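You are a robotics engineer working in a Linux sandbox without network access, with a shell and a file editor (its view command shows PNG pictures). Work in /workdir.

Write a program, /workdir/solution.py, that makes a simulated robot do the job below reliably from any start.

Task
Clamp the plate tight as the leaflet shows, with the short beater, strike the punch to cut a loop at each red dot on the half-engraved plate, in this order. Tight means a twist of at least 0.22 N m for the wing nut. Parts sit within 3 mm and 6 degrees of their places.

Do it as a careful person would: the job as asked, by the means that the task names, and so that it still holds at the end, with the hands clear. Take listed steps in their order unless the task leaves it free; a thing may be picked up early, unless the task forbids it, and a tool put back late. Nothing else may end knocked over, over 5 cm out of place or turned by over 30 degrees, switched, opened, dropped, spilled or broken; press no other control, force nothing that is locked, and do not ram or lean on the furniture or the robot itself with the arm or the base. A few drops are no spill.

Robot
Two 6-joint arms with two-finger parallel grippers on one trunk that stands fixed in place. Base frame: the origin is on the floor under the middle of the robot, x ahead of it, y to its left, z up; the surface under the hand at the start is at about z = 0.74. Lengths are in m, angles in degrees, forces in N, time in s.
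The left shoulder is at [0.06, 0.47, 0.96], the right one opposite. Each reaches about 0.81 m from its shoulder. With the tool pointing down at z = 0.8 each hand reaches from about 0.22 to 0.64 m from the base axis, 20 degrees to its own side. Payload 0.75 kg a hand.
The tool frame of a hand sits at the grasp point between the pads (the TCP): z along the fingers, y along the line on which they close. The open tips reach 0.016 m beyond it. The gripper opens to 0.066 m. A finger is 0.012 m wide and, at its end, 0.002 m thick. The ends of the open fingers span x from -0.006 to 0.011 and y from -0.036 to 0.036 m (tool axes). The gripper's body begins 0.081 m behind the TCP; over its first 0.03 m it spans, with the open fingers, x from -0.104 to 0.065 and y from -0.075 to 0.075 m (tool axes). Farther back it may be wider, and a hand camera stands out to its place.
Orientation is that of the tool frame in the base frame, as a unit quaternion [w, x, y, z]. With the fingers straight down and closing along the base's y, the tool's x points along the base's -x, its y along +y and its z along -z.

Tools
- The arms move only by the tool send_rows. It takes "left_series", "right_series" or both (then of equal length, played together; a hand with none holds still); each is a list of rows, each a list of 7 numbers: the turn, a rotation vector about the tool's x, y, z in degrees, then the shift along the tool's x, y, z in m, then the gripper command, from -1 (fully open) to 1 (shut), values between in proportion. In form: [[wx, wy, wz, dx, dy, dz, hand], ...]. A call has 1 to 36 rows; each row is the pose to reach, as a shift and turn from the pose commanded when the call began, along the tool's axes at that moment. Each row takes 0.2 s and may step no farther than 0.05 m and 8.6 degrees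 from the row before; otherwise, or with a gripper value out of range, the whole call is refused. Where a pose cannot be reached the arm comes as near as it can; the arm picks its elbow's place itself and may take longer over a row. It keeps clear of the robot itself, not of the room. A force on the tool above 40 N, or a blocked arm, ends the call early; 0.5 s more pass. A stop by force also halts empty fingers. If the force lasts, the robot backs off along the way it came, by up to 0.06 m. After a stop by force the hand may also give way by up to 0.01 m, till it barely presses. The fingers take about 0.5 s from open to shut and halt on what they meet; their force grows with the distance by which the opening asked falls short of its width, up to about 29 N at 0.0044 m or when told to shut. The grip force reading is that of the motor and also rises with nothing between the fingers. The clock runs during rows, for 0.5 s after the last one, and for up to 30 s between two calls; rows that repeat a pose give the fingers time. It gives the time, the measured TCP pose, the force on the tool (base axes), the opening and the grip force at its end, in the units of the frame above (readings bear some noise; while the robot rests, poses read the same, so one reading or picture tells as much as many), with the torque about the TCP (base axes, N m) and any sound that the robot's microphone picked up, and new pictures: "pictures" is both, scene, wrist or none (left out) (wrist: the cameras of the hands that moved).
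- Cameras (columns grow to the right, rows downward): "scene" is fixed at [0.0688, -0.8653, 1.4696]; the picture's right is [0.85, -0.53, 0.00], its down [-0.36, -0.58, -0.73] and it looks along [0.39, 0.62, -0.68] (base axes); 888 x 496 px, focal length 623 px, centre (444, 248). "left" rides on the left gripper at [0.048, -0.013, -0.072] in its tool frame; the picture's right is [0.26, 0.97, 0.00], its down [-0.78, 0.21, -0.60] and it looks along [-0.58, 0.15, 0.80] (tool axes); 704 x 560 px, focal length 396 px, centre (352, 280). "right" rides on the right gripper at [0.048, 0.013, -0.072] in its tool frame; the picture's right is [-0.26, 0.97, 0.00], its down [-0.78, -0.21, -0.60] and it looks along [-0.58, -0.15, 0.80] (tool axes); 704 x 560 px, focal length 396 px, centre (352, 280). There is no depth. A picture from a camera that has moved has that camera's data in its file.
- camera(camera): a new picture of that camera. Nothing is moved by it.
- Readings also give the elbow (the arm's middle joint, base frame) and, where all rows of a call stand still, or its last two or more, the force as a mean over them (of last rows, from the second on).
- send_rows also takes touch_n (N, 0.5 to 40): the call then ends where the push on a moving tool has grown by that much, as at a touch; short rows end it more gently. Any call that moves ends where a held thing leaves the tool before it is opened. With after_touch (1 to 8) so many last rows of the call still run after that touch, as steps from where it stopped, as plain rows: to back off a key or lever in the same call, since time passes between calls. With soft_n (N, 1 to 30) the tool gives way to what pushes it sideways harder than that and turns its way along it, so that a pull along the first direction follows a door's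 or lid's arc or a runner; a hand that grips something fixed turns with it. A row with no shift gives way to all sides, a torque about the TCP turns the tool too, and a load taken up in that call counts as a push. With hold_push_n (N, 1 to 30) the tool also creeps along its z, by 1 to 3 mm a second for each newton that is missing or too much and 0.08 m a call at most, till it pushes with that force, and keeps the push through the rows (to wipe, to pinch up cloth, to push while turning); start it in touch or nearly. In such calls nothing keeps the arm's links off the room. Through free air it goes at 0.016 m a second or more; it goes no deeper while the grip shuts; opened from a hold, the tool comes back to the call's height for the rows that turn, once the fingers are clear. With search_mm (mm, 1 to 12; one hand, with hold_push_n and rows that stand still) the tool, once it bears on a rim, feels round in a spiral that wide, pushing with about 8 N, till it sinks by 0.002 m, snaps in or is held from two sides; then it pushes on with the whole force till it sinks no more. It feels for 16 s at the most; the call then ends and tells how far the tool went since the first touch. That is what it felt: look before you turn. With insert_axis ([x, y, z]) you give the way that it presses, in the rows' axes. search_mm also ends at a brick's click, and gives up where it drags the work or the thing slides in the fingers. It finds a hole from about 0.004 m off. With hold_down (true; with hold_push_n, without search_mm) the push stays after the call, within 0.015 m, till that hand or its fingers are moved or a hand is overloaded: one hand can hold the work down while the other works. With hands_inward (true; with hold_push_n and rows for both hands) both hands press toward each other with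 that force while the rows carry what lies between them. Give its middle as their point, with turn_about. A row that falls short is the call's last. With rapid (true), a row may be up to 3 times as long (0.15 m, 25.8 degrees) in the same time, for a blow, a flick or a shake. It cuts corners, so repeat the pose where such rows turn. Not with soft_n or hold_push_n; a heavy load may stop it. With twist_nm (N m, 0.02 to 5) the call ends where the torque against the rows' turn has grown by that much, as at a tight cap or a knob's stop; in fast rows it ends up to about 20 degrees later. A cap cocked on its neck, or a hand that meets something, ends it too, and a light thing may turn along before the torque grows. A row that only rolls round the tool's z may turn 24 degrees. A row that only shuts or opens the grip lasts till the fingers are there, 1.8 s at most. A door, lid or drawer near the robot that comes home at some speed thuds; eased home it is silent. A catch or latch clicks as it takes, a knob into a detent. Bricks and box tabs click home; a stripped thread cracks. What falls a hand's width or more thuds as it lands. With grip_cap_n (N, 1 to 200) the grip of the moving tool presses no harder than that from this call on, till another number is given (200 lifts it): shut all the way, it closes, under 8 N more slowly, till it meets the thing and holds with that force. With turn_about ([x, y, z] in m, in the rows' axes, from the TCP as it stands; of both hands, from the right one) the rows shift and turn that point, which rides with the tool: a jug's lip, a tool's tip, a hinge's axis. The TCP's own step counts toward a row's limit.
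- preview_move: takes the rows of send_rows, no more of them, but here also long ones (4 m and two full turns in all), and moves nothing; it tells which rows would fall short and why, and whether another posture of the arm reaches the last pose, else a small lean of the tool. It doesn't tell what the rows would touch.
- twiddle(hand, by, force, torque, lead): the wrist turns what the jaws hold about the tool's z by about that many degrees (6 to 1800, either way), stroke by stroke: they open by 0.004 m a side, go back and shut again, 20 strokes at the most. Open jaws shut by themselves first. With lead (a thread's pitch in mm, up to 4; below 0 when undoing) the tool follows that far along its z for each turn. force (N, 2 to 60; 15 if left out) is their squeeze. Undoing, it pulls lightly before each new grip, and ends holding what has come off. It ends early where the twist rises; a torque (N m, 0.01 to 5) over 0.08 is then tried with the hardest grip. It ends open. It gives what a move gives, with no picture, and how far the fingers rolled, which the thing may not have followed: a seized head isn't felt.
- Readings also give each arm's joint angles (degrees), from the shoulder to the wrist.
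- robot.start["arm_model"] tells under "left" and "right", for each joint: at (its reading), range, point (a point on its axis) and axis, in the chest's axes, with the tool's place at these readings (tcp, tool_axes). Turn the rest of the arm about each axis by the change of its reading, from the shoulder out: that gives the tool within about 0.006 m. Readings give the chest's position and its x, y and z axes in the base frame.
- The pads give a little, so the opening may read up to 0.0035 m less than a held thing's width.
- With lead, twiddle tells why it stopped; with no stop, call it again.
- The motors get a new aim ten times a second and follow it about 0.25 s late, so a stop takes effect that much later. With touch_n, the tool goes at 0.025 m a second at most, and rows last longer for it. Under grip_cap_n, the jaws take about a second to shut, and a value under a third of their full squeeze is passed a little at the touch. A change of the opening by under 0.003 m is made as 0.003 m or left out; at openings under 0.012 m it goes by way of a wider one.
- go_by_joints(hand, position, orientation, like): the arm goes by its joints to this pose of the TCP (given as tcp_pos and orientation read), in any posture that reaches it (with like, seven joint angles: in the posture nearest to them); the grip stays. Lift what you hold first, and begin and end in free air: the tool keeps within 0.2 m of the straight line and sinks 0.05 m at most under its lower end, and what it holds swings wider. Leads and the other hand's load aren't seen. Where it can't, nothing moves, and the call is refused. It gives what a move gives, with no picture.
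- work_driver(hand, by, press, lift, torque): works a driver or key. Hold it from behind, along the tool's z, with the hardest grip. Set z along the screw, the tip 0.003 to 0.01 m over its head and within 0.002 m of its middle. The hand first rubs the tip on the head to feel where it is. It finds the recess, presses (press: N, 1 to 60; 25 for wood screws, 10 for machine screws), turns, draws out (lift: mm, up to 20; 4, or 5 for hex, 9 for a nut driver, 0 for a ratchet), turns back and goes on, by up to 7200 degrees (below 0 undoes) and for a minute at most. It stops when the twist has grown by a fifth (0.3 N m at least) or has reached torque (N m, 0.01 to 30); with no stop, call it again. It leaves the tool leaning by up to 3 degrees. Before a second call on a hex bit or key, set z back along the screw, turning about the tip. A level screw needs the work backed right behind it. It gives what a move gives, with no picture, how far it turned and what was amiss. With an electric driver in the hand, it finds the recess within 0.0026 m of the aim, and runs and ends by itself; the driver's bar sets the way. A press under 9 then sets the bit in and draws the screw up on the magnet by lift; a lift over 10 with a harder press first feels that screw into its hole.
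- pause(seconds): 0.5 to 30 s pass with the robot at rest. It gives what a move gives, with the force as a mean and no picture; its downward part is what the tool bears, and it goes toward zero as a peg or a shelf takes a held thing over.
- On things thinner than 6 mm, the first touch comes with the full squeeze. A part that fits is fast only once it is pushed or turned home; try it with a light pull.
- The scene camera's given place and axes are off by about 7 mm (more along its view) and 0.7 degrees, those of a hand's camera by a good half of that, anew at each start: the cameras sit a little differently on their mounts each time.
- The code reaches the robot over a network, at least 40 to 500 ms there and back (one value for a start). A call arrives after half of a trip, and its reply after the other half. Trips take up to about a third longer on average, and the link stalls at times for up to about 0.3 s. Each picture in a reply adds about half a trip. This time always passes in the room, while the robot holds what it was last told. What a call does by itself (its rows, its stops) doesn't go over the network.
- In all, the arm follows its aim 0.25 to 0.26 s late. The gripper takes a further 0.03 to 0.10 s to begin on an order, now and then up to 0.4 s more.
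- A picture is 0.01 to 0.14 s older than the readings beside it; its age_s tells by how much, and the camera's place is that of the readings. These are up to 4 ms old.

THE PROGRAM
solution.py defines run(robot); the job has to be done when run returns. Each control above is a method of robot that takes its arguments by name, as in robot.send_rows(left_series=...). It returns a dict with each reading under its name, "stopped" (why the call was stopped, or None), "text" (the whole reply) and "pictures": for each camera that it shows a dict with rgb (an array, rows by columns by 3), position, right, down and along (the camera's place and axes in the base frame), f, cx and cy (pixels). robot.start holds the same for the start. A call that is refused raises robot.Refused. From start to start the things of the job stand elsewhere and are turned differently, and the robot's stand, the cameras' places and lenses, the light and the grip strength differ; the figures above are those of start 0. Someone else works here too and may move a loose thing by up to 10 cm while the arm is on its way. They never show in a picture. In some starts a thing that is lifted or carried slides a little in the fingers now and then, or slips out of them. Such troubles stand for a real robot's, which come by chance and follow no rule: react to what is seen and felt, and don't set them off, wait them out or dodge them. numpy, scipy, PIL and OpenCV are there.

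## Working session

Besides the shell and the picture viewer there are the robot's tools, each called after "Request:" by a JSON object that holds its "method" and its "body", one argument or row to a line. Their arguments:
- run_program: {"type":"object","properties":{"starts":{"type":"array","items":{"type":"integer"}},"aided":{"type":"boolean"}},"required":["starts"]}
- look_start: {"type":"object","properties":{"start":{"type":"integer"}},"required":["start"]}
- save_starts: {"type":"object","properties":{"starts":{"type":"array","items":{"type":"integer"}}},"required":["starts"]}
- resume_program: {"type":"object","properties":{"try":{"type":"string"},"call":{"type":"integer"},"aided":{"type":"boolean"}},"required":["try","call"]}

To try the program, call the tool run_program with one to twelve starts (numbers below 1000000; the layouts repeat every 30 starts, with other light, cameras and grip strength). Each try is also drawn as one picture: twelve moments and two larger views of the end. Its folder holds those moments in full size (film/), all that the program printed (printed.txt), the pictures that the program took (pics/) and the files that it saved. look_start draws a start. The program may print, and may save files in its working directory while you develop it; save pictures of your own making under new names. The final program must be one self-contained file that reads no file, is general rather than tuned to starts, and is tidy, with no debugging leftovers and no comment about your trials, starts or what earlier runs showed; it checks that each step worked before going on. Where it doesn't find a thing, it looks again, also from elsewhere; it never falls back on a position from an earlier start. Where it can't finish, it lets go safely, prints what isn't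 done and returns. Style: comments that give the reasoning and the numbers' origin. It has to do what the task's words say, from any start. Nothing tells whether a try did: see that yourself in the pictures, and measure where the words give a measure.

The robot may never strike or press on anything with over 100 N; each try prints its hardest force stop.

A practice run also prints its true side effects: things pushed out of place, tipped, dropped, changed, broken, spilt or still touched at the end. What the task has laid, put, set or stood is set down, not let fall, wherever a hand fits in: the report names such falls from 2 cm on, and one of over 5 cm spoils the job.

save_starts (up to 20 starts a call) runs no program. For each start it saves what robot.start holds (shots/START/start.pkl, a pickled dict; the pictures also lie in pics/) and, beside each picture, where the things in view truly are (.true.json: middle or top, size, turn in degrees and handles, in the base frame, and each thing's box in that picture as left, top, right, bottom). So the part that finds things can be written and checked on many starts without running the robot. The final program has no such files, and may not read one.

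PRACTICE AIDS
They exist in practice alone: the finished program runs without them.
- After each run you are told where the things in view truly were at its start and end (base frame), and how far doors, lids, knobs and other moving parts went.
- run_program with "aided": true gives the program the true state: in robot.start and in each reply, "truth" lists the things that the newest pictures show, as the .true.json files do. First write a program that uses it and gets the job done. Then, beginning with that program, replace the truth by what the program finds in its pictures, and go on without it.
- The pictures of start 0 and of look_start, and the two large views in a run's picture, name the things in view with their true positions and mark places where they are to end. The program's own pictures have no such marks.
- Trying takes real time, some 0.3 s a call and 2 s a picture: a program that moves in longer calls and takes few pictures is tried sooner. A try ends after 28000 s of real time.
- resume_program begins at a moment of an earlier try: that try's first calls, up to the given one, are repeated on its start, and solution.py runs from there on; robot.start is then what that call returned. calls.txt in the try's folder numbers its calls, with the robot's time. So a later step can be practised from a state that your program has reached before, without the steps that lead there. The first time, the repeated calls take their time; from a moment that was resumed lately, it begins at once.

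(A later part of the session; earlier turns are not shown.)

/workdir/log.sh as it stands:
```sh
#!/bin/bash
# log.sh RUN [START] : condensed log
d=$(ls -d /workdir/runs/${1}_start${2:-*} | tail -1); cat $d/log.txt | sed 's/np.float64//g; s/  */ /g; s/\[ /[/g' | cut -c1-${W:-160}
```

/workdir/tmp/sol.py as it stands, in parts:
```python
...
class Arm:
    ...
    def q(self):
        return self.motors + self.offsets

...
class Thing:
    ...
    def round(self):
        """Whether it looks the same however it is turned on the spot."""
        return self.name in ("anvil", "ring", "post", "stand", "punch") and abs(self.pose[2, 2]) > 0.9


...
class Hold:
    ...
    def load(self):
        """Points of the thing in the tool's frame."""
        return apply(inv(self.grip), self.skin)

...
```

View /workdir/tmp/a.png

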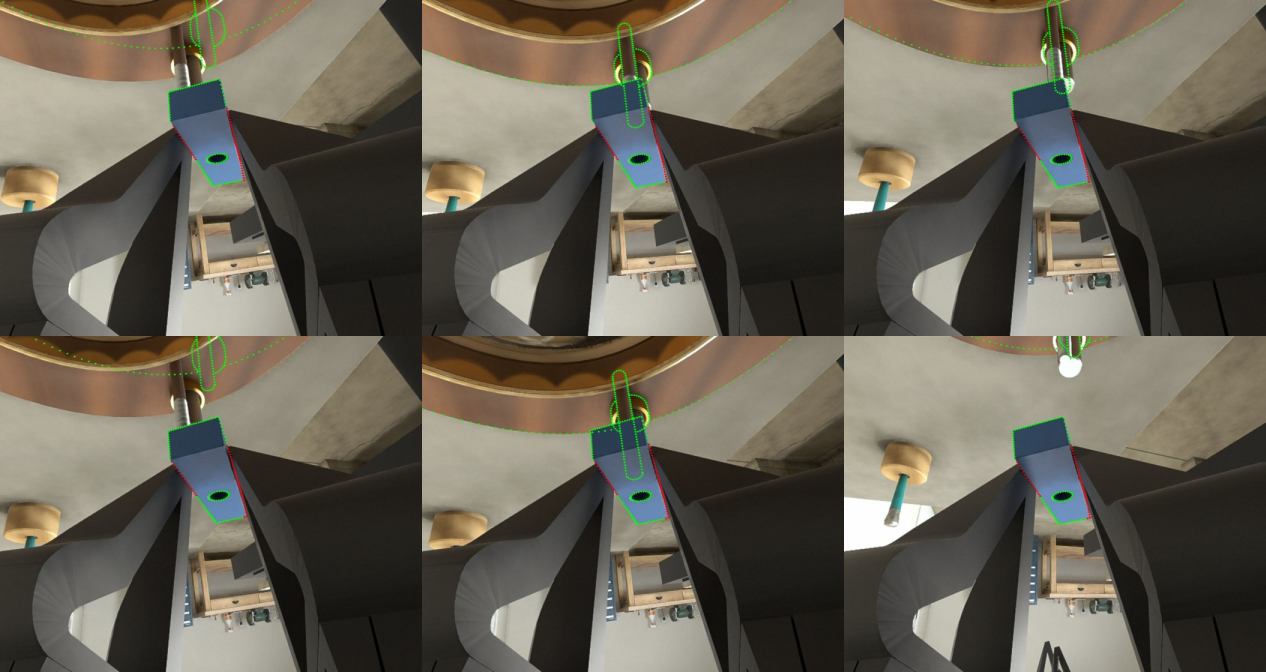

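```bash
cd /workdir; python3 - <<'EOF'
import pickle,numpy as np
for s in (0,11,26,10):
    d=pickle.load(open(f'shots/{s}/start.pkl','rb'))
    m=d['arm_model']['right']
    print(s,d['chest position'],[ (j['range']) for j in (m['joints'] if 'joints' in m else m.values()) if isinstance(j,dict)])
print(m)
EOF
grep -h ADRIFT runs/0[6-8]*/log.txt | wc -l; for f in runs/0[6-8]*/log.txt; do n=$(grep -c ADRIFT $f); [ $n -gt 2 ] && echo $f $n $(grep ADRIFT $f | head -1 | cut -c1-140); done; sed -n 1,209p src/10_kin.py
```

```text
0 [0.0002, -0.0, 0.9598] []
11 [0.0, -0.0, 0.96] []
26 [0.0001, 0.0, 0.9601] []
10 [0.0, 0.0, 0.96] []
{'at': [18.63, 7.59, 0.0, 83.48, -0.04, 89.66, 18.49], 'range': [[-175.0, 175.0], [-104.0, 70.0], [0.0, 0.0], [2.0, 178.0], [-175.0, 175.0], [-105.0, 126.0], [-175.0, 175.0]], 'point': [[0.06, -0.47, -0.0481], [0.06, -0.47, 0.0], [0.06, -0.47, 0.0], [0.1535, -0.4385, 0.2895], [0.343, -0.3746, 0.2858], [0.4377, -0.3427, 0.2839], [0.4365, -0.3432, 0.1792]], 'axis': [[0.0, 0.0, 1.0], [-0.3194, 0.9476, 0.0], [0.0, 0.0, 0.0], [-0.3194, 0.9476, 0.0], [0.9474, 0.3194, -0.0186], [-0.3194, 0.9476, -0.0007], [-0.0117, -0.0047, -0.9999]], 'slides': [False, False, False, False, False, False, False], 'tcp': [0.4355, -0.3436, 0.0842], 'tool_axes': [[-0.9999, -0.0016, 0.011], [-0.0016, 1.0, -0.0047], [-0.0109, -0.0047, -0.9999]]}
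141
runs/062_start101/log.txt 3 [58 142s] ADRIFT right 0.01 [-0. -1.86 0.2 -0.26 -0.23 -0.12] [ 26. 64. 26. 39. 67. -70.]
runs/071_start123/log.txt 19 [969 1849s] ADRIFT right 0.03 [-0.05 -1.42 0.18 0.15 0.05 0.12] [ 24. 53. 43. 29. 63. -63.]
runs/071_start133/log.txt 17 [525 1051s] ADRIFT right 0.044 [ 0.12 1.1 1.25 -0.14 -0.69 0.15] [36. 47. 31. -0. 98. 1.]
runs/071_start142/log.txt 16 [770 1410s] ADRIFT left 0.03 [ 0.06 -1.92 1.16 -0.13 -0.18 -0.08] [-49. 56. 40. 30. 63. -62.]
runs/071_start146/log.txt 6 [484 987s] ADRIFT right 0.01 [ 0.07 -1.99 0.02 0.2 0.01 0. ] [ 74. 38. 106. -84. 35. 128.]
runs/077_start136/log.txt 10 [1428 2731s] ADRIFT right 0.03 [-0.77 1.09 -1.85 -1.47 1.33 60.45] [ 38. 35. 76. -1. 68. -31.]
runs/083_start150/log.txt 12 [885 1461s] ADRIFT right 0.03 [ 0.03 -1. -0.68 0.08 0.35 0.1 ] [ 32. 54. 41. 20. 69. -57.]
runs/083_start152/log.txt 18 [359 668s] ADRIFT right 0.008 [-0.07 -0.18 -2.53 0.08 -0.16 0.17] [ 51. 60. 26. 9. 87. 108.]
runs/085_start188/log.txt 4 [17 41s] ADRIFT right 0.044 [-0.33 0.34 2.81 -0.1 -1.33 -0.08] [ -4. 47. 32. -0. 106. 1.]
runs/085_start191/log.txt 11 [322 682s] ADRIFT right 0.044 [-0.01 -1.49 -0.24 -0.27 0.02 0.12] [36. 58. 28. -1. 80. 1.]
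runs/085_start206/log.txt 6 [723 1481s] ADRIFT right 0.01 [ 0.02 -1.26 -0.45 0.24 0.02 0.07] [ 74. 38. 106. -86. 36. 130.]
import contextlib
import copy
import itertools
from collections import namedtuple
from types import SimpleNamespace

import cv2
import numpy as np
from scipy.optimize import least_squares
from scipy.spatial import ConvexHull
from scipy.spatial.transform import Rotation

MM = 0.001
EX, EY, EZ = np.eye(3)
TABLE = 0.74                                   # height of the table top, from the task


class Failed(Exception):
    """A step did not work out; the message says which."""


class Stopped(Failed):
    """The robot ended a move early."""


class Lost(Failed):
    """A thing is not where it was thought to be, on the table or in the hand."""


class Moved(Lost):
    """A thing was gone when the hand came for it."""

    def __init__(self, thing):
        super().__init__(f"the {thing.name} is not where it was")
        self.thing = thing


def note(*words):
    print(*words, flush=True)


# ----------------------------------------------------------------------------------------------
# Poses (4 x 4 matrices, angles in degrees; everything also works on stacks of them)
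# ----------------------------------------------------------------------------------------------

def unit(v):
    return v / (np.linalg.norm(v, axis=-1, keepdims=True) + 1e-12)


def turn(axis, degrees):
    """Pose that turns about the x, y or z axis (0, 1, 2)."""
    a = np.radians(degrees)
    T = np.zeros(np.shape(a) + (4, 4))
    i, j = (axis + 1) % 3, (axis + 2) % 3
    T[..., axis, axis] = T[..., 3, 3] = 1
    T[..., i, i] = T[..., j, j] = np.cos(a)
    T[..., j, i] = np.sin(a)
    T[..., i, j] = -np.sin(a)
    return T


def shift(x, y=None, z=None):
    """Pose that shifts by a vector, or by three numbers."""
    v = np.asarray(x, float) if y is None else np.stack(np.broadcast_arrays(x, y, z), -1)
    T = np.zeros(v.shape[:-1] + (4, 4)) + np.eye(4)
    T[..., :3, 3] = v
    return T


def twist(v):
    """Pose from a shift and a rotation vector in radians (six numbers)."""
    T = shift(v[:3])
    T[:3, :3] = Rotation.from_rotvec(v[3:]).as_matrix()
    return T


def untwist(T):
    return np.concatenate([pos(T), Rotation.from_matrix(T[..., :3, :3]).as_rotvec()], -1)


def inv(T):
    return np.linalg.inv(T)


def pos(T):
    return T[..., :3, 3]


def apply(T, points):
    return points @ np.swapaxes(T[..., :3, :3], -1, -2) + T[..., None, :3, 3]


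def angle_between(a, b):
    return np.degrees(np.arccos(np.clip((unit(a) * unit(b)).sum(-1), -1, 1)))


def heading(v):
    return np.degrees(np.arctan2(v[..., 1], v[..., 0]))


def wrap(degrees, period=360):
    return (degrees + period / 2) % period - period / 2


def about(point, T):
    """The motion T, carried out about a point instead of the origin."""
    return shift(point) @ T @ shift(-np.asarray(point))


def pointing(yaw, pitch=0.0):
    """Tool axes with the fingers down and closing across `yaw`, then tipped forward by `pitch`."""
    return turn(2, yaw) @ turn(1, 180 - np.asarray(pitch, float))


# ----------------------------------------------------------------------------------------------
# Arm kinematics. Lengths and joint ranges are those of robot.start["arm_model"]; the left arm's
# joints 1, 4 and 6 count the other way round.
# ----------------------------------------------------------------------------------------------

SIDES = ("left", "right")
SHOULDER = {"left": np.array([0.06, 0.47, 0.96]), "right": np.array([0.06, -0.47, 0.96])}
JOINT_SIGN = {"left": np.array([-1, 1, 1, -1, 1, -1.0]), "right": np.ones(6)}
UPPER_ARM, FOREARM, HAND = np.array([0.05955, 0, 0.3]), 0.3, 0.2
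# Ranges with room for offsets and friction. The elbow stays bent by 9 degrees and the wrist by
# 14, since rows are poses and a straight elbow or wrist leaves the joints undetermined.
Q_LOW = np.array([-100, -60, 20, -165, 14, -168.0])
Q_HIGH = np.array([100, 69, 165, 165, 121, 168.0])


def nearest_side(point):
    return "left" if point[1] > 0 else "right"


def links(side, q):
    """Frames after each of the six joints; the last one is the tool's."""
    waist = shift(SHOULDER[side]) @ turn(2, q[..., 0])
    upper = waist @ turn(1, q[..., 1])
    fore = upper @ shift(UPPER_ARM) @ turn(1, q[..., 2])
    rolled = fore @ shift(FOREARM * EZ) @ turn(2, q[..., 3])
    wrist = rolled @ turn(1, q[..., 4])
    return waist, upper, fore, rolled, wrist, wrist @ shift(HAND * EZ) @ turn(2, q[..., 5])


def fk(side, q):
    return links(side, q)[-1]


def ik(side, T):
    """Joint angles for tool poses, elbow up. Where the arm is too short it is stretched out straight."""
    w = pos(T) - HAND * T[..., :3, 2] - SHOULDER[side]
    upper, crook = np.linalg.norm(UPPER_ARM), np.arctan2(UPPER_ARM[0], UPPER_ARM[2])
    c = ((w ** 2).sum(-1) - upper ** 2 - FOREARM ** 2) / (2 * upper * FOREARM)
    bend = np.arccos(np.clip(c, -1, 1))
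    lean = (np.arctan2(np.hypot(w[..., 0], w[..., 1]), w[..., 2])
            - np.arctan2(FOREARM * np.sin(bend), upper + FOREARM * np.cos(bend)))
    q1, q2, q3 = heading(w), np.degrees(lean - crook), np.degrees(bend + crook)
    M = turn(1, -q2 - q3) @ turn(2, -q1) @ T
    q5 = np.degrees(np.arccos(np.clip(M[..., 2, 2], -1, 1)))
    q6 = np.degrees(np.arctan2(M[..., 2, 1], -M[..., 2, 0]))
    return np.stack([q1, q2, q3, heading(M[..., :3, 2]), q5, q6], -1)


def joint_room(q):
    """Degrees left to the nearest end of a joint's range; below zero if out of reach."""
    return np.minimum(q - Q_LOW, Q_HIGH - q).min(-1)


def posture(side, T, near, point=np.zeros(3), keep=()):
    """Joint angles for a tool pose. At the end of the reach, or with some joints kept as in `near`,
    the hand tips a little instead, so that `point` (tool frame) still gets to its place."""
    q = ik(side, T)
    if joint_room(q) >= 0 and not keep:
        return q
    if keep or abs(q - near).max() < 45:
        q = np.array(near)
    free = np.setdiff1d(range(6), keep)

    def misses(x):
        q[free] = x
        F = fk(side, q)
        return np.r_[pos((F - T) @ shift(point)) / (0.1 * MM), np.degrees(untwist(F @ inv(T))[3:])]

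    low, high = Q_LOW[free], Q_HIGH[free]
    q[free] = least_squares(misses, np.clip(q[free], low + 1e-3, high - 1e-3), bounds=(low, high), max_nfev=40).x
    return q


def jacobian(side, q):
    """Shift (m) and turn (rad) of the tool, in base axes, for one degree of each joint."""
    frames = links(side, q)
    axes = np.array([T[:3, k] for T, k in zip(frames, (2, 1, 1, 2, 1, 2))])
    arms = pos(frames[-1]) - np.array([pos(T) for T in frames])
    return np.radians(np.c_[np.cross(axes, arms), axes].T)


def gravity_torque(side, q, load):
    """N m on each joint from the links (about 0.8, 0.7 and 0.9 kg) and a load at the TCP."""
    frames = links(side, q)
    s, e, w, t = (pos(frames[k]) for k in (1, 2, 3, 5))
    masses = [(0.8, s + 0.7 * (e - s), 1), (0.73, e + 0.55 * (w - e), 2),
              (0.9, w + 0.4 * (t - w), 5), (load, t, 5)]
    return np.stack([sum((np.cross(c - pos(T), -9.81 * m * EZ) * T[..., :3, k]).sum(-1)
                         for m, c, last in masses if j <= last)
                     for j, (T, k) in enumerate(zip(frames, (2, 1, 1, 2, 1, 2)))], -1)


def lifting_reserve(side, q, load):
    """N m that the shoulder has to spare. It was measured to stall when it lifts against 11.7."""
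    return 11.7 - gravity_torque(side, q, load)[..., 1]
```

View /workdir/runs/085_start191/film/09_1008s.png

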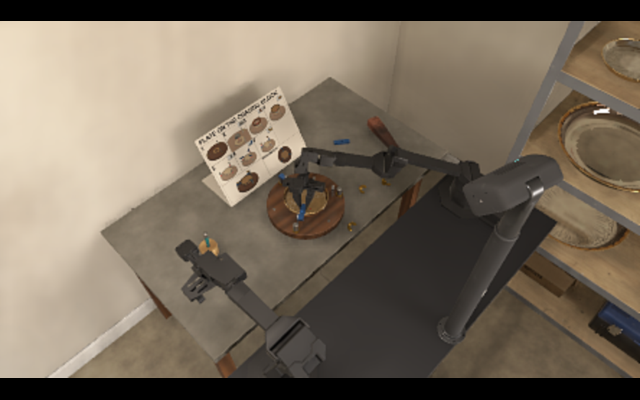

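```bash
cd /workdir; grep ADRIFT runs/0[6-8]*/log.txt | grep " 0.01 \| 0.008 \| 0.012 " | python3 -c "
import sys,re,collections
D=collections.OrderedDict()
for l in sys.stdin:
    a=re.findall(r'\[([^\]]*)\]',l); e=[float(x) for x in a[1].split()]; q=[float(x) for x in a[2].split()]
    k=(l[5:17],l.split()[3],round(q[0]/8)); D.setdefault(k,[]).append((q,e))
for k,v in D.items(): print(k,len(v),v[0][0],'max err',max(abs(e[1]) for q,e in v),max(abs(e[2]) for q,e in v))
"; echo; grep "find stand" runs/085_start194/log.txt; cp runs/085_start194/film.png tmp/a.png
```

```text
('062_start101', 'right', 3) 2 [26.0, 64.0, 26.0, 39.0, 67.0, -70.0] max err 1.86 0.56
('067_start133', 'left', -2) 1 [-14.0, 45.0, 31.0, 0.0, 96.0, -1.0] max err 0.37 3.57
('071_start123', 'right', 3) 2 [24.0, 53.0, 44.0, 29.0, 63.0, -63.0] max err 1.61 0.25
('071_start133', 'left', -6) 1 [-49.0, 54.0, 44.0, 29.0, 62.0, -63.0] max err 1.4 0.28
('071_start141', 'right', 3) 1 [26.0, 63.0, 38.0, 45.0, 58.0, -73.0] max err 0.56 0.98
('071_start141', 'left', -6) 1 [-48.0, 56.0, 34.0, 0.0, 89.0, -20.0] max err 1.83 1.02
('071_start146', 'right', 9) 4 [74.0, 38.0, 106.0, -84.0, 35.0, 128.0] max err 2.34 0.17
('071_start146', 'left', -8) 2 [-62.0, 38.0, 101.0, 111.0, 57.0, -143.0] max err 1.77 0.26
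('077_start136', 'right', 5) 5 [39.0, 36.0, 77.0, 0.0, 66.0, 61.0] max err 2.86 7.03
('078_start136', 'right', 3) 1 [27.0, 63.0, 36.0, 42.0, 58.0, -71.0] max err 0.19 1.61
('083_start150', 'right', 4) 1 [32.0, 54.0, 41.0, 20.0, 68.0, -57.0] max err 1.15 0.18
('083_start152', 'right', 6) 2 [51.0, 60.0, 26.0, 9.0, 87.0, 108.0] max err 1.46 2.53
('083_start152', 'right', 4) 3 [32.0, 57.0, 38.0, 26.0, 66.0, -59.0] max err 1.61 0.53
('083_start157', 'right', 6) 2 [50.0, 67.0, 17.0, -22.0, 76.0, 49.0] max err 2.65 2.94
('084_start174', 'left', -6) 1 [-48.0, 61.0, 35.0, 39.0, 55.0, -63.0] max err 0.37 1.9
('085_start191', 'right', 5) 10 [42.0, 63.0, 22.0, 30.0, 86.0, -81.0] max err 4.48 2.41
('085_start204', 'left', -6) 1 [-46.0, 66.0, 26.0, 36.0, 57.0, -71.0] max err 2.87 8.98
('085_start206', 'right', 9) 6 [74.0, 38.0, 106.0, -86.0, 36.0, 130.0] max err 3.65 0.45

[47 98s] find stand 0 []
[72 145s] find stand 1 []
[98 199s] find stand 2 []
[125 249s] find stand 3 []
[151 303s] find stand 4 []
[177 359s] find stand 5 []
```

```bash
cd /workdir; W=170 ./log.sh 085 206 | awk '/STATE p8/{f=1} f' | grep -v "line_up\|descend\|width\|lifted\|hover\|\] strap \|anchor" | cut -c1-165 | head -75
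```

```text
[707 1456s] STATE p8 at call 707
[707 1456s] plan nut right True 3.35 3.35 0 45 65
[709 1465s] take nut m0.87/115 [-1.5 -0.8 -0.6] #106
[713 1470s] at [0.57 0.4 -0.43] [0.61 2.96 3.94] 0.72592497
[722 1480s] at [-0.18 0.51 -1.25] [2.05 0.21 4.29] 0.72592497
[723 1481s] ADRIFT right 0.01 [0.02 -1.26 -0.45 0.24 0.02 0.07] [74. 38. 106. -86. 36. 130.]
[727 1486s] at [0.37 0.42 -0.5 ] [1.57 2.73 3.98] 0.72592497
[727 1486s] TROUBLE the fingers do not get round the nut
[734 1500s] find nut 0 [(0.88)] [331.94 -25.5 751. ] [0. 0.94 -0.34]
[734 1500s] plan nut right True 3.373 3.373 0 44 65
[736 1513s] take nut m0.90/119 [-0.9 -0.6 0.4] #107
[741 1520s] at [0.68 -0.33 0.02] [0.77 3.66 6.45] 0.99390745
[751 1530s] at [0.96 -0.5 -0.36] [1.67 4.73 7.77] 0.99390745
[752 1531s] ADRIFT right 0.01 [0.04 -2.48 -0.05 0.79 0.07 -0.81] [74. 37. 105. -83. 36. 128.]
[761 1543s] at [0.97 -0.46 -0.36] [1.19 5. 7.59] 0.99390745
[761 1543s] TROUBLE the fingers do not get round the nut
[769 1558s] find nut 0 [(0.88)] [331.92 -25.19 750.82] [0. 0.94 -0.34]
[769 1558s] plan nut right True 3.401 3.401 0 44 65
[771 1570s] take nut m0.82/137 [-0.9 -0.9 0.5] #108
[781 1581s] at [0.9 -0.16 0.09] [-0.09 4.07 6.05] 0.86915493
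[782 1582s] ADRIFT right 0.01 [0. -3.65 -0.02 0.55 -0.31 -0.67] [74. 36. 106. -85. 35. 129.]
[787 1589s] at [0.66 -0.62 -0.57] [1.65 2.49 7.13] 0.86915493
[794 1596s] at [0.64 -0.6 -0.61] [2.1 2.87 7.21] 0.86915493
[794 1596s] TROUBLE the fingers do not get round the nut
[797 1600s] ADRIFT right 0.012 [0.06 -1.93 -0.29 -0.03 0.23 -0.05] [74. 32. 106. -78. 37. 120.]
[802 1611s] find nut 0 [(0.87)] [331.85 -25.41 750.97] [0. 0.94 -0.34]
[802 1611s] plan nut right True 3.387 3.387 0 44 65
[804 1625s] take nut m0.82/137 [-0.9 -0.5 0.3] #109
[814 1635s] at [0.65 0.09 0.1 ] [0.26 3.68 5.55] 0.8972287
[815 1636s] ADRIFT right 0.01 [0.2 -3.3 -0.05 -0.47 0.29 0.64] [74. 36. 106. -86. 35. 129.]
[820 1644s] at [0.53 -0.55 -0.82] [1.08 1.47 7.41] 0.8972287
[826 1649s] at [0.41 -0.51 -0.4 ] [0.99 1.73 6.41] 0.8972287
[826 1649s] TROUBLE the fingers do not get round the nut
[829 1653s] ADRIFT right 0.012 [0.01 -3.19 -0.36 0.8 -0.17 -0.69] [74. 31. 107. -77. 36. 120.]
[834 1664s] find nut 0 [(0.89)] [331.88 -25.1 750.26] [0. 0.94 -0.34]
[834 1664s] plan nut left False 2.621 5.907 71 34 47
[837 1686s] take nut m0.56/126 [1.3 0.4 1.5] #110
[843 1694s] at [0.01 0.15 0.21] [0.51 -0.14 -0.65] 1.9747615
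[848 1707s] held nut m0.98/108 #111
[852 1712s] down 0.4724
[855 1716s] plan nut left True 0.786 0.786 0 40 40
[857 1725s] take nut m0.93/125 [-0.7 0.4 0.9] #112
[862 1732s] at [0.3 -0.53 -0.27] [2.46 -0.7 0.88] 8.781969
[867 1742s] align nut m0.82/136 m0.42/19 [-0. 0. 0.] [15.77 0.6 19.55] #113
[871 1746s] align nut m0.83/135 m0.96/48 [-0.5 0.16 0.63] [15.9 0.62 19.27] #114
[876 1752s] align nut m0.82/134 m0.94/47 [-0.82 0.46 0.77] [15.7 0.59 19.53] #115
[881 1758s] align nut m0.83/133 m0.93/54 [-0.81 0.78 0.91] [15.74 0.57 19.41] #116
[885 1762s] press 6.669 5.3 [-11.6 9. 2.5] [-0.45 0.74]
[886 1765s] press 4.11 5.3 [-3.8 2.7 -0.1] [-0.6 -0.29]
[886 1765s] seat 4.11 [-3.8 2.7 -0.1]
[890 1770s] inspect nut m0.98/87 m0.00/0 [0.43 0.23 0.43 0.84 0.77 0.96] #117
[890 1770s] met nut [0.02 -0.34 0.56] 0.2337 -127.3
[890 1770s] STATE p9 at call 890
[890 1770s] plan nut right False 0.8061 5.75 83 0 0
[893 1791s] take nut m0.89/112 [-0.6 -0.5 0.7] #118
[898 1797s] at [0.28 -0.27 -0.47] [1.1 0.26 0.74] 3.2218695
[903 1810s] held nut m0.78/116 #119
[906 1814s] down 1.719
[909 1818s] plan nut right True 2.443 2.443 0 45 65
[911 1825s] take nut m0.95/111 [-0.3 0.4 1.1] #120
[914 1830s] at [0.23 -0.37 0.22] [2.3 1.34 0.26] 1.7035007
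[919 1836s] at [0.08 -0.07 -0.38] [1.41 0.43 0.07] 1.7035007
[927 1855s] align nut m0.99/100 m0.90/84 [-1.31 -0.35 -0.97] [-13.49 0. 22.82] #121
[930 1858s] align nut m0.90/98 m0.94/109 [-1.31 -0.54 -1.01] [-13.34 0.13 22.59] #122
[935 1864s] align nut m0.91/98 m0.94/109 [-1.34 -0.33 -0.7 ] [-13.33 0.13 22.58] #123
[938 1868s] align nut m0.92/98 m0.94/98 [-1.2 -0.49 -0.55] [-13.39 0.14 22.6 ] #124
[942 1873s] press 2.935 5.3 [-1.6 -3.2 2.8] [-0.27 -1.08]
[942 1873s] seat 2.935 [-1.6 -3.2 2.8]
[946 1878s] inspect nut m0.98/87 m0.93/116 [0.29 0.33 0.76 1.06 0.88 0.81] #125
[946 1878s] met nut [-0.2 0.05 -0.86] 0.8649 -0.1112
[946 1878s] STATE p10 at call 946
[946 1878s] plan nut right True 3.421 3.421 0 1 99
[948 1892s] take nut m0.60/126 [-0.2 -0.4 -0.2] #126
[952 1897s] at [-0.28 -0.31 0.41] [-1.15 -0.02 0.07] 4.3635964
[958 1912s] align nut m0.74/118 m0.00/0 [-0. 0. 0.] [19.82 0.52 8.2 ] #127
```

```bash
cd /workdir; W=200 ./log.sh 085 206 | awk '/STATE p10/{f=1} f' | grep -v "line_up\|descend\|width\|lifted\|hover\|\] strap \|anchor" > tmp/l.txt; head -22 tmp/l.txt | cut -c1-150; echo ...; grep -n "winding" tmp/l.txt; grep -c stroke tmp/l.txt; awk '/stroke/{print $4,$5,$6}' tmp/l.txt | tr '\n' ';'
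```

```text
[946 1878s] STATE p10 at call 946
[946 1878s] plan nut right True 3.421 3.421 0 1 99
[948 1892s] take nut m0.60/126 [-0.2 -0.4 -0.2] #126
[952 1897s] at [-0.28 -0.31 0.41] [-1.15 -0.02 0.07] 4.3635964
[958 1912s] align nut m0.74/118 m0.00/0 [-0. 0. 0.] [19.82 0.52 8.2 ] #127
[963 1918s] align nut m0.74/117 m0.33/15 [-0. 0. 0.] [19.84 0.61 8.08] #128
[966 1921s] align nut m0.67/95 m0.86/7 [0.16 -0.05 0.01] [19.75 0.64 8.31] #129
[970 1926s] align nut m0.74/109 m0.64/14 [0.07 0.07 0.07] [19.82 0.48 8.16] #130
[976 1932s] press 1.589 5.3 [0.4 -1.5 1.2] [-0.24 -1.38]
[976 1932s] seat 1.589 [0.4 -1.5 1.2]
[980 1937s] inspect nut m0.74/97 m0.00/0 [0.37 0.5 0.1 1.85 0.78 2.8 ] #131
[982 1944s] inspect nut m0.80/55 m0.84/93 [0.16 0.3 0.08 1.13 0.36 0.87] #132
[982 1944s] met nut [0.45 0.03 -0.63] 0.7391 112.7
[982 1944s] STATE p11 at call 982
[982 1944s] winding left 90 0.8 46
[982 1944s] winding left 180 0 0
[982 1944s] winding right 180 0 0
[984 1948s] glance nut m0.88/98 [0.3 0.49 0.82] lag 0 [-55. -94.8 71.5] y174.0 t0 [-55. -94.8 45.5] y-118.0 t0 #133
[986 1951s] glance nut m0.81/111 [-0.26 0.06 1. ] lag -0 [-55. -94.8 71.5] y174.0 t0 [-55. -94.8 45.5] y-118.0 t0 #134
[990 1956s] grip tips 36 w 40.7 G 21 Mz 0.00 miss [-0.2 -1.1 1.6] dq [-0.03 -0.36 1.12 0.22 -0.47 -0.12]
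[999 1966s] stroke 124 False False [0. 0. 0. -0.02 0.03 -0.01 -0.02 0.03]
[1001 1969s] glance nut m0.74/124 [-0.45 -0.07 0.65] lag 0 [-55. -94.8 71.5] y48.0 t0 [-55. -94.8 45.5] y-118.0 t0 #135
...
15:[982 1944s] winding left 90 0.8 46
16:[982 1944s] winding left 180 0 0
17:[982 1944s] winding right 180 0 0
34
124 False False;305 False False;485 False False;666 False False;846 False False;1026 False False;1206 False False;1387 False False;1566 False False;1745 False False;1925 False False;2105 False False;159 False False;339 False False;519 False False;700 False False;880 False False;1059 False False;1239 False False;1419 False False;1599 False False;1779 False False;1959 False False;44 False False;132 False True;221 False False;310 False False;398 False False;490 False True;579 False False;670 False True;762 False False;852 False False;937 False False;
```

```bash
cd /workdir; n=$(grep -n "stroke 1959" tmp/l.txt | cut -d: -f1); tail -n +$n tmp/l.txt | cut -c1-175 | awk 'NR<62 || /GIVE/'; tail -n +$n tmp/l.txt | awk '{print $3}' | sort | uniq -c
```

```text
[1277 2341s] stroke 1959 False False [-0.01 -0.04 0.02 0.03 0.03 0.02]
[1280 2349s] glance nut m0.95/122 [-0.58 0.55 1.61] lag -0 [106.4 0.2 71.5] y53.0 t0 [107.4 -0.7 45.5] y-178.0 t0 #158
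[1282 2352s] glance nut m0.85/160 [0.66 -0.11 1.32] lag 0 [106.4 0.2 71.5] y53.0 t0 [107.4 -0.7 45.5] y-178.0 t0 #159
[1286 2358s] grip tips -0 w 40.7 G 21 Mz 0.03 miss [-1.3 1.1 -2.3] dq [-0.01 0.09 -0.13 0.59 0.65 -0.84]
[1290 2364s] stroke 44 False False [0. 0.08 -0.04]
[1292 2371s] glance nut m0.95/84 [-1.22 -0.23 1.65] lag 1 [106.4 0.2 71.5] y9.0 t0 [107.4 -0.7 45.5] y-178.0 t0 #160
[1295 2375s] grip WING 45 w 5.7 G 22 Mz 0.08 miss [-0.5 -0.9 -2.2] dq [-0.01 0.11 0.21 0.29 -0.3 0.31]
[1302 2387s] stroke 132 False True [0.04 -0.08 -0.1 -0.02 0.03 -0.04]
[1305 2394s] glance nut m0.97/120 [0.61 0.47 1.55] lag 2 [106.4 0.2 71.5] y-79.0 t0 [107.4 -0.7 45.5] y-178.0 t0 #161
[1305 2394s] advance False False 87.57 8.4
[1307 2398s] glance nut m0.82/154 [0.13 -0.31 1.5 ] lag -1 [106.4 0.2 71.5] y-79.0 t0 [107.4 -0.7 45.5] y-178.0 t0 #162
[1315 2407s] grip tips 45 w 40.7 G 21 Mz 0.08 miss [-0.8 0.3 -2.3] dq [-0.06 0.57 -0.71 -0.21 0.36 0.34]
[1322 2418s] stroke 221 False False [-0. -0.02 -0.01 0.04 0.01 -0.01]
[1324 2425s] glance nut m0.87/85 [-0.95 -0.23 2.06] lag -1 [106.4 0.2 71.5] y-169.0 t0 [107.4 -0.7 45.5] y-178.0 t0 #163
[1330 2432s] grip WING 45 w 5.9 G 22 Mz 0.15 miss [-0.2 -0.4 -3.8] dq [-0.03 0.27 0.06 0.1 -0.01 0.61]
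[1337 2444s] stroke 310 False False [-0. -0.02 -0.04 0.1 0.07 0.04]
[1339 2450s] glance nut m0.80/154 [1.38 0.16 1.16] lag 2 [106.4 0.2 70.5] y104.0 t0 [107.4 -0.7 45.5] y-178.0 t0 #164
[1343 2455s] grip tips 45 w 40.7 G 22 Mz -0.13 miss [-2.1 0.4 -0.5] dq [-0.11 0.42 0.47 0.29 0.17 0.24]
[1350 2467s] stroke 398 False False [0.01 -0.03 -0.04 0.01 -0. -0.03]
[1352 2474s] glance nut m0.96/85 [-0.99 -0.09 1.92] lag -3 [106.4 0.2 70.5] y11.0 t0 [107.4 -0.7 45.5] y-178.0 t0 #165
[1356 2479s] grip WING 45 w 5.7 G 22 Mz 0.15 miss [0.1 -0.9 -2.2] dq [-0.02 0.12 -0.07 0.12 -0.34 0.28]
[1363 2491s] stroke 490 False True [-0.08 -0. 0.03 0.04 0.05 0.05]
[1366 2498s] glance nut m0.90/122 [0.45 0.47 1.73] lag 1 [106.4 0.2 70.5] y-77.0 t0 [107.4 -0.7 45.5] y-178.0 t0 #166
[1366 2498s] advance False False 87.97 7.363
[1368 2501s] glance nut m0.82/155 [0.48 -0.33 1.42] lag -1 [106.4 0.2 70.5] y-77.0 t0 [107.4 -0.7 45.5] y-178.0 t0 #167
[1376 2511s] grip tips 45 w 40.9 G 21 Mz -0.15 miss [-0.3 0.5 -0.7] dq [-0.12 0.06 -0.49 0.17 0.7 -0.02]
[1383 2522s] stroke 579 False False [0.01 0.06 0.01 -0.01 0.03 -0.02]
[1385 2529s] glance nut m0.98/81 [-1.17 -0.44 1.77] lag -3 [106.4 0.2 69.5] y-170.0 t0 [107.4 -0.7 45.5] y-178.0 t0 #168
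[1389 2534s] grip WING 45 w 5.9 G 22 Mz 0.02 miss [0.6 0.2 -0. ] dq [-0.06 0.09 -0.23 0.2 0.29 0.32]
[1396 2547s] stroke 670 False True [-0. -0.04 -0.03 -0. -0.06 0.08]
[1399 2554s] glance nut m0.98/121 [0.86 0.65 1.32] lag -2 [106.4 0.2 69.5] y100.0 t0 [107.4 -0.7 45.5] y-178.0 t0 #169
[1399 2554s] advance False False 90.27 6.349
[1401 2557s] glance nut m0.83/155 [0.02 -0.32 1.44] lag -1 [106.4 0.2 69.5] y100.0 t0 [107.4 -0.7 45.5] y-178.0 t0 #170
[1406 2564s] grip tips 45 w 40.9 G 22 Mz -0.03 miss [-0.3 0.3 -1.6] dq [0.03 -0.25 0.12 0.31 0.1 -0. ]
[1413 2575s] stroke 762 False False [0.01 0.04 0.01 -0.01 -0.05 0. ]
[1415 2582s] glance nut m0.92/86 [-1.3 -0.14 2.01] lag -1 [106.4 0.2 69.5] y9.0 t0 [107.4 -0.7 45.5] y-178.0 t0 #171
[1418 2586s] grip WING 45 w 5.5 G 22 Mz 0.11 miss [0.6 0.5 -5.2] dq [-0.05 -0.01 0.41 0.79 -0.3 0.01]
[1425 2598s] stroke 852 False False [-0.08 0. -0.03 0.06 0.06 0.02]
[1427 2604s] glance nut m0.75/153 [1.62 0.39 1.32] lag 6 [106.4 0.2 69.5] y-75.0 t0 [107.4 -0.7 45.5] y-178.0 t0 #172
[1429 2610s] glance nut m0.80/85 [-0.24 0.09 1.21] lag -0 [106.4 0.2 69.5] y-75.0 t0 [107.4 -0.7 45.5] y-178.0 t0 #173
[1431 2616s] glance nut m0.80/157 [-0.02 -0.25 1.37] lag -1 [106.4 0.2 69.5] y-75.0 t0 [107.4 -0.7 45.5] y-178.0 t0 #174
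[1436 2623s] grip tips 45 w 40.7 G 21 Mz -0.01 miss [0. 0.3 0.5] dq [0.02 -0.4 0.19 0.41 -0.01 -0.31]
[1443 2634s] stroke 937 False False [0.02 0. -0.04 -0. -0.02 0.05]
[1445 2641s] glance nut m0.88/86 [-1.33 -0.42 2.3 ] lag 1 [106.4 0.2 68.5] y-164.0 t0 [107.4 -0.7 45.5] y-178.0 t0 #175
[1447 2647s] glance nut m0.91/160 [1.24 0.45 1.33] lag -1 [106.4 0.2 68.5] y-164.0 t0 [107.4 -0.7 45.5] y-178.0 t0 #176
[1449 2653s] glance nut m0.86/86 [-1.06 -0.44 1.93] lag 1 [106.4 0.2 68.5] y-164.0 t0 [107.4 -0.7 45.5] y-178.0 t0 #177
[1451 2659s] glance nut m0.88/160 [1.09 0.48 1.56] lag -1 [106.4 0.2 68.5] y-164.0 t0 [107.4 -0.7 45.5] y-178.0 t0 #178
[1453 2666s] glance nut m0.89/84 [-1.28 -0.44 2.01] lag 1 [106.4 0.2 68.5] y-164.0 t0 [107.4 -0.7 45.5] y-178.0 t0 #179
[1455 2672s] glance nut m0.91/150 [1.25 0.53 1.13] lag -1 [106.4 0.2 68.5] y-164.0 t0 [107.4 -0.7 45.5] y-178.0 t0 #180
[1457 2678s] glance nut m0.87/84 [-1.17 -0.53 1.67] lag 1 [106.4 0.2 68.5] y-164.0 t0 [107.4 -0.7 45.5] y-178.0 t0 #181
[1459 2684s] glance nut m0.89/158 [1.23 0.43 1.58] lag -1 [106.4 0.2 68.5] y-164.0 t0 [107.4 -0.7 45.5] y-178.0 t0 #182
[1461 2690s] glance nut m0.86/86 [-1.23 -0.37 2.12] lag 1 [106.4 0.2 68.5] y-164.0 t0 [107.4 -0.7 45.5] y-178.0 t0 #183
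[1463 2696s] glance nut m0.89/154 [1.32 0.41 1.37] lag -1 [106.4 0.2 68.5] y-164.0 t0 [107.4 -0.7 45.5] y-178.0 t0 #184
[1465 2702s] glance nut m0.82/85 [-1.44 -0.46 1.99] lag 1 [106.4 0.2 68.5] y-164.0 t0 [107.4 -0.7 45.5] y-178.0 t0 #185
[1467 2708s] glance nut m0.88/159 [1.51 0.64 1.45] lag -1 [106.4 0.2 68.5] y-164.0 t0 [107.4 -0.7 45.5] y-178.0 t0 #186
[1469 2715s] glance nut m0.94/85 [-1.32 -0.75 2.05] lag 1 [106.4 0.2 68.5] y-164.0 t0 [107.4 -0.7 45.5] y-178.0 t0 #187
[1471 2721s] glance nut m0.92/158 [1.27 0.5 1.41] lag -1 [106.4 0.2 68.5] y-164.0 t0 [107.4 -0.7 45.5] y-178.0 t0 #188
[1473 2727s] glance nut m0.86/84 [-1.27 -0.32 1.79] lag 1 [106.4 0.2 68.5] y-164.0 t0 [107.4 -0.7 45.5] y-178.0 t0 #189
[1475 2733s] glance nut m0.88/156 [1.14 0.37 1.48] lag -1 [106.4 0.2 68.5] y-164.0 t0 [107.4 -0.7 45.5] y-178.0 t0 #190
[1477 2739s] glance nut m0.87/86 [-1.16 -0.33 2.14] lag 1 [106.4 0.2 68.5] y-164.0 t0 [107.4 -0.7 45.5] y-178.0 t0 #191
[1479 2745s] glance nut m0.92/153 [1.19 0.51 1.21] lag -1 [106.4 0.2 68.5] y-164.0 t0 [107.4 -0.7 45.5] y-178.0 t0 #192
[1537 2923s] GIVE UP a nut does not get tight
      1 GIVE
      1 STATE
      3 advance
      1 end
     64 glance
     11 grip
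     12 stroke
```

```bash
cd /workdir; ls; wc -l src/*; cat build.sh
```

```text
__pycache__
build.sh
log.sh
old
pics
runs
shots
solution.py
src
start0
tmp
tools_montage.py
wl.sh
   209 src/10_kin.py
   190 src/20_shapes.py
   222 src/30_vision.py
   253 src/40_arm.py
   120 src/50_calib.py
   245 src/55_search.py
   317 src/60_plan.py
    53 src/65_places.py
   224 src/70_shop.py
   351 src/75_handle.py
   131 src/78_build.py
   309 src/80_screw.py
   452 src/85_strike.py
    37 src/90_run.py
     5 src/dev_a.py
     5 src/dev_b.py
    19 src/dev_c.py
    24 src/dev_close.py
    16 src/dev_d.py
    25 src/dev_e.py
    13 src/dev_f.py
    20 src/dev_g.py
    17 src/dev_h.py
    14 src/dev_k.py
    22 src/dev_p.py
    23 src/dev_r.py
    33 src/dev_survey.py
    36 src/dev_t.py
    15 src/dev_u.py
   111 src/dev_util.py
  3511 total
#!/bin/bash
# build.sh [dev files...]
cd /workdir; cat src/[0-9]*.py > solution.py
if [ $# -gt 0 ]; then cat src/dev_util.py >> solution.py; for f in "$@"; do cat src/dev_$f.py >> solution.py; done; fi
cat src/[0-9]*.py src/dev_util.py > tmp/sol.py
python3 -m py_compile solution.py && echo built $(wc -l < solution.py)
```

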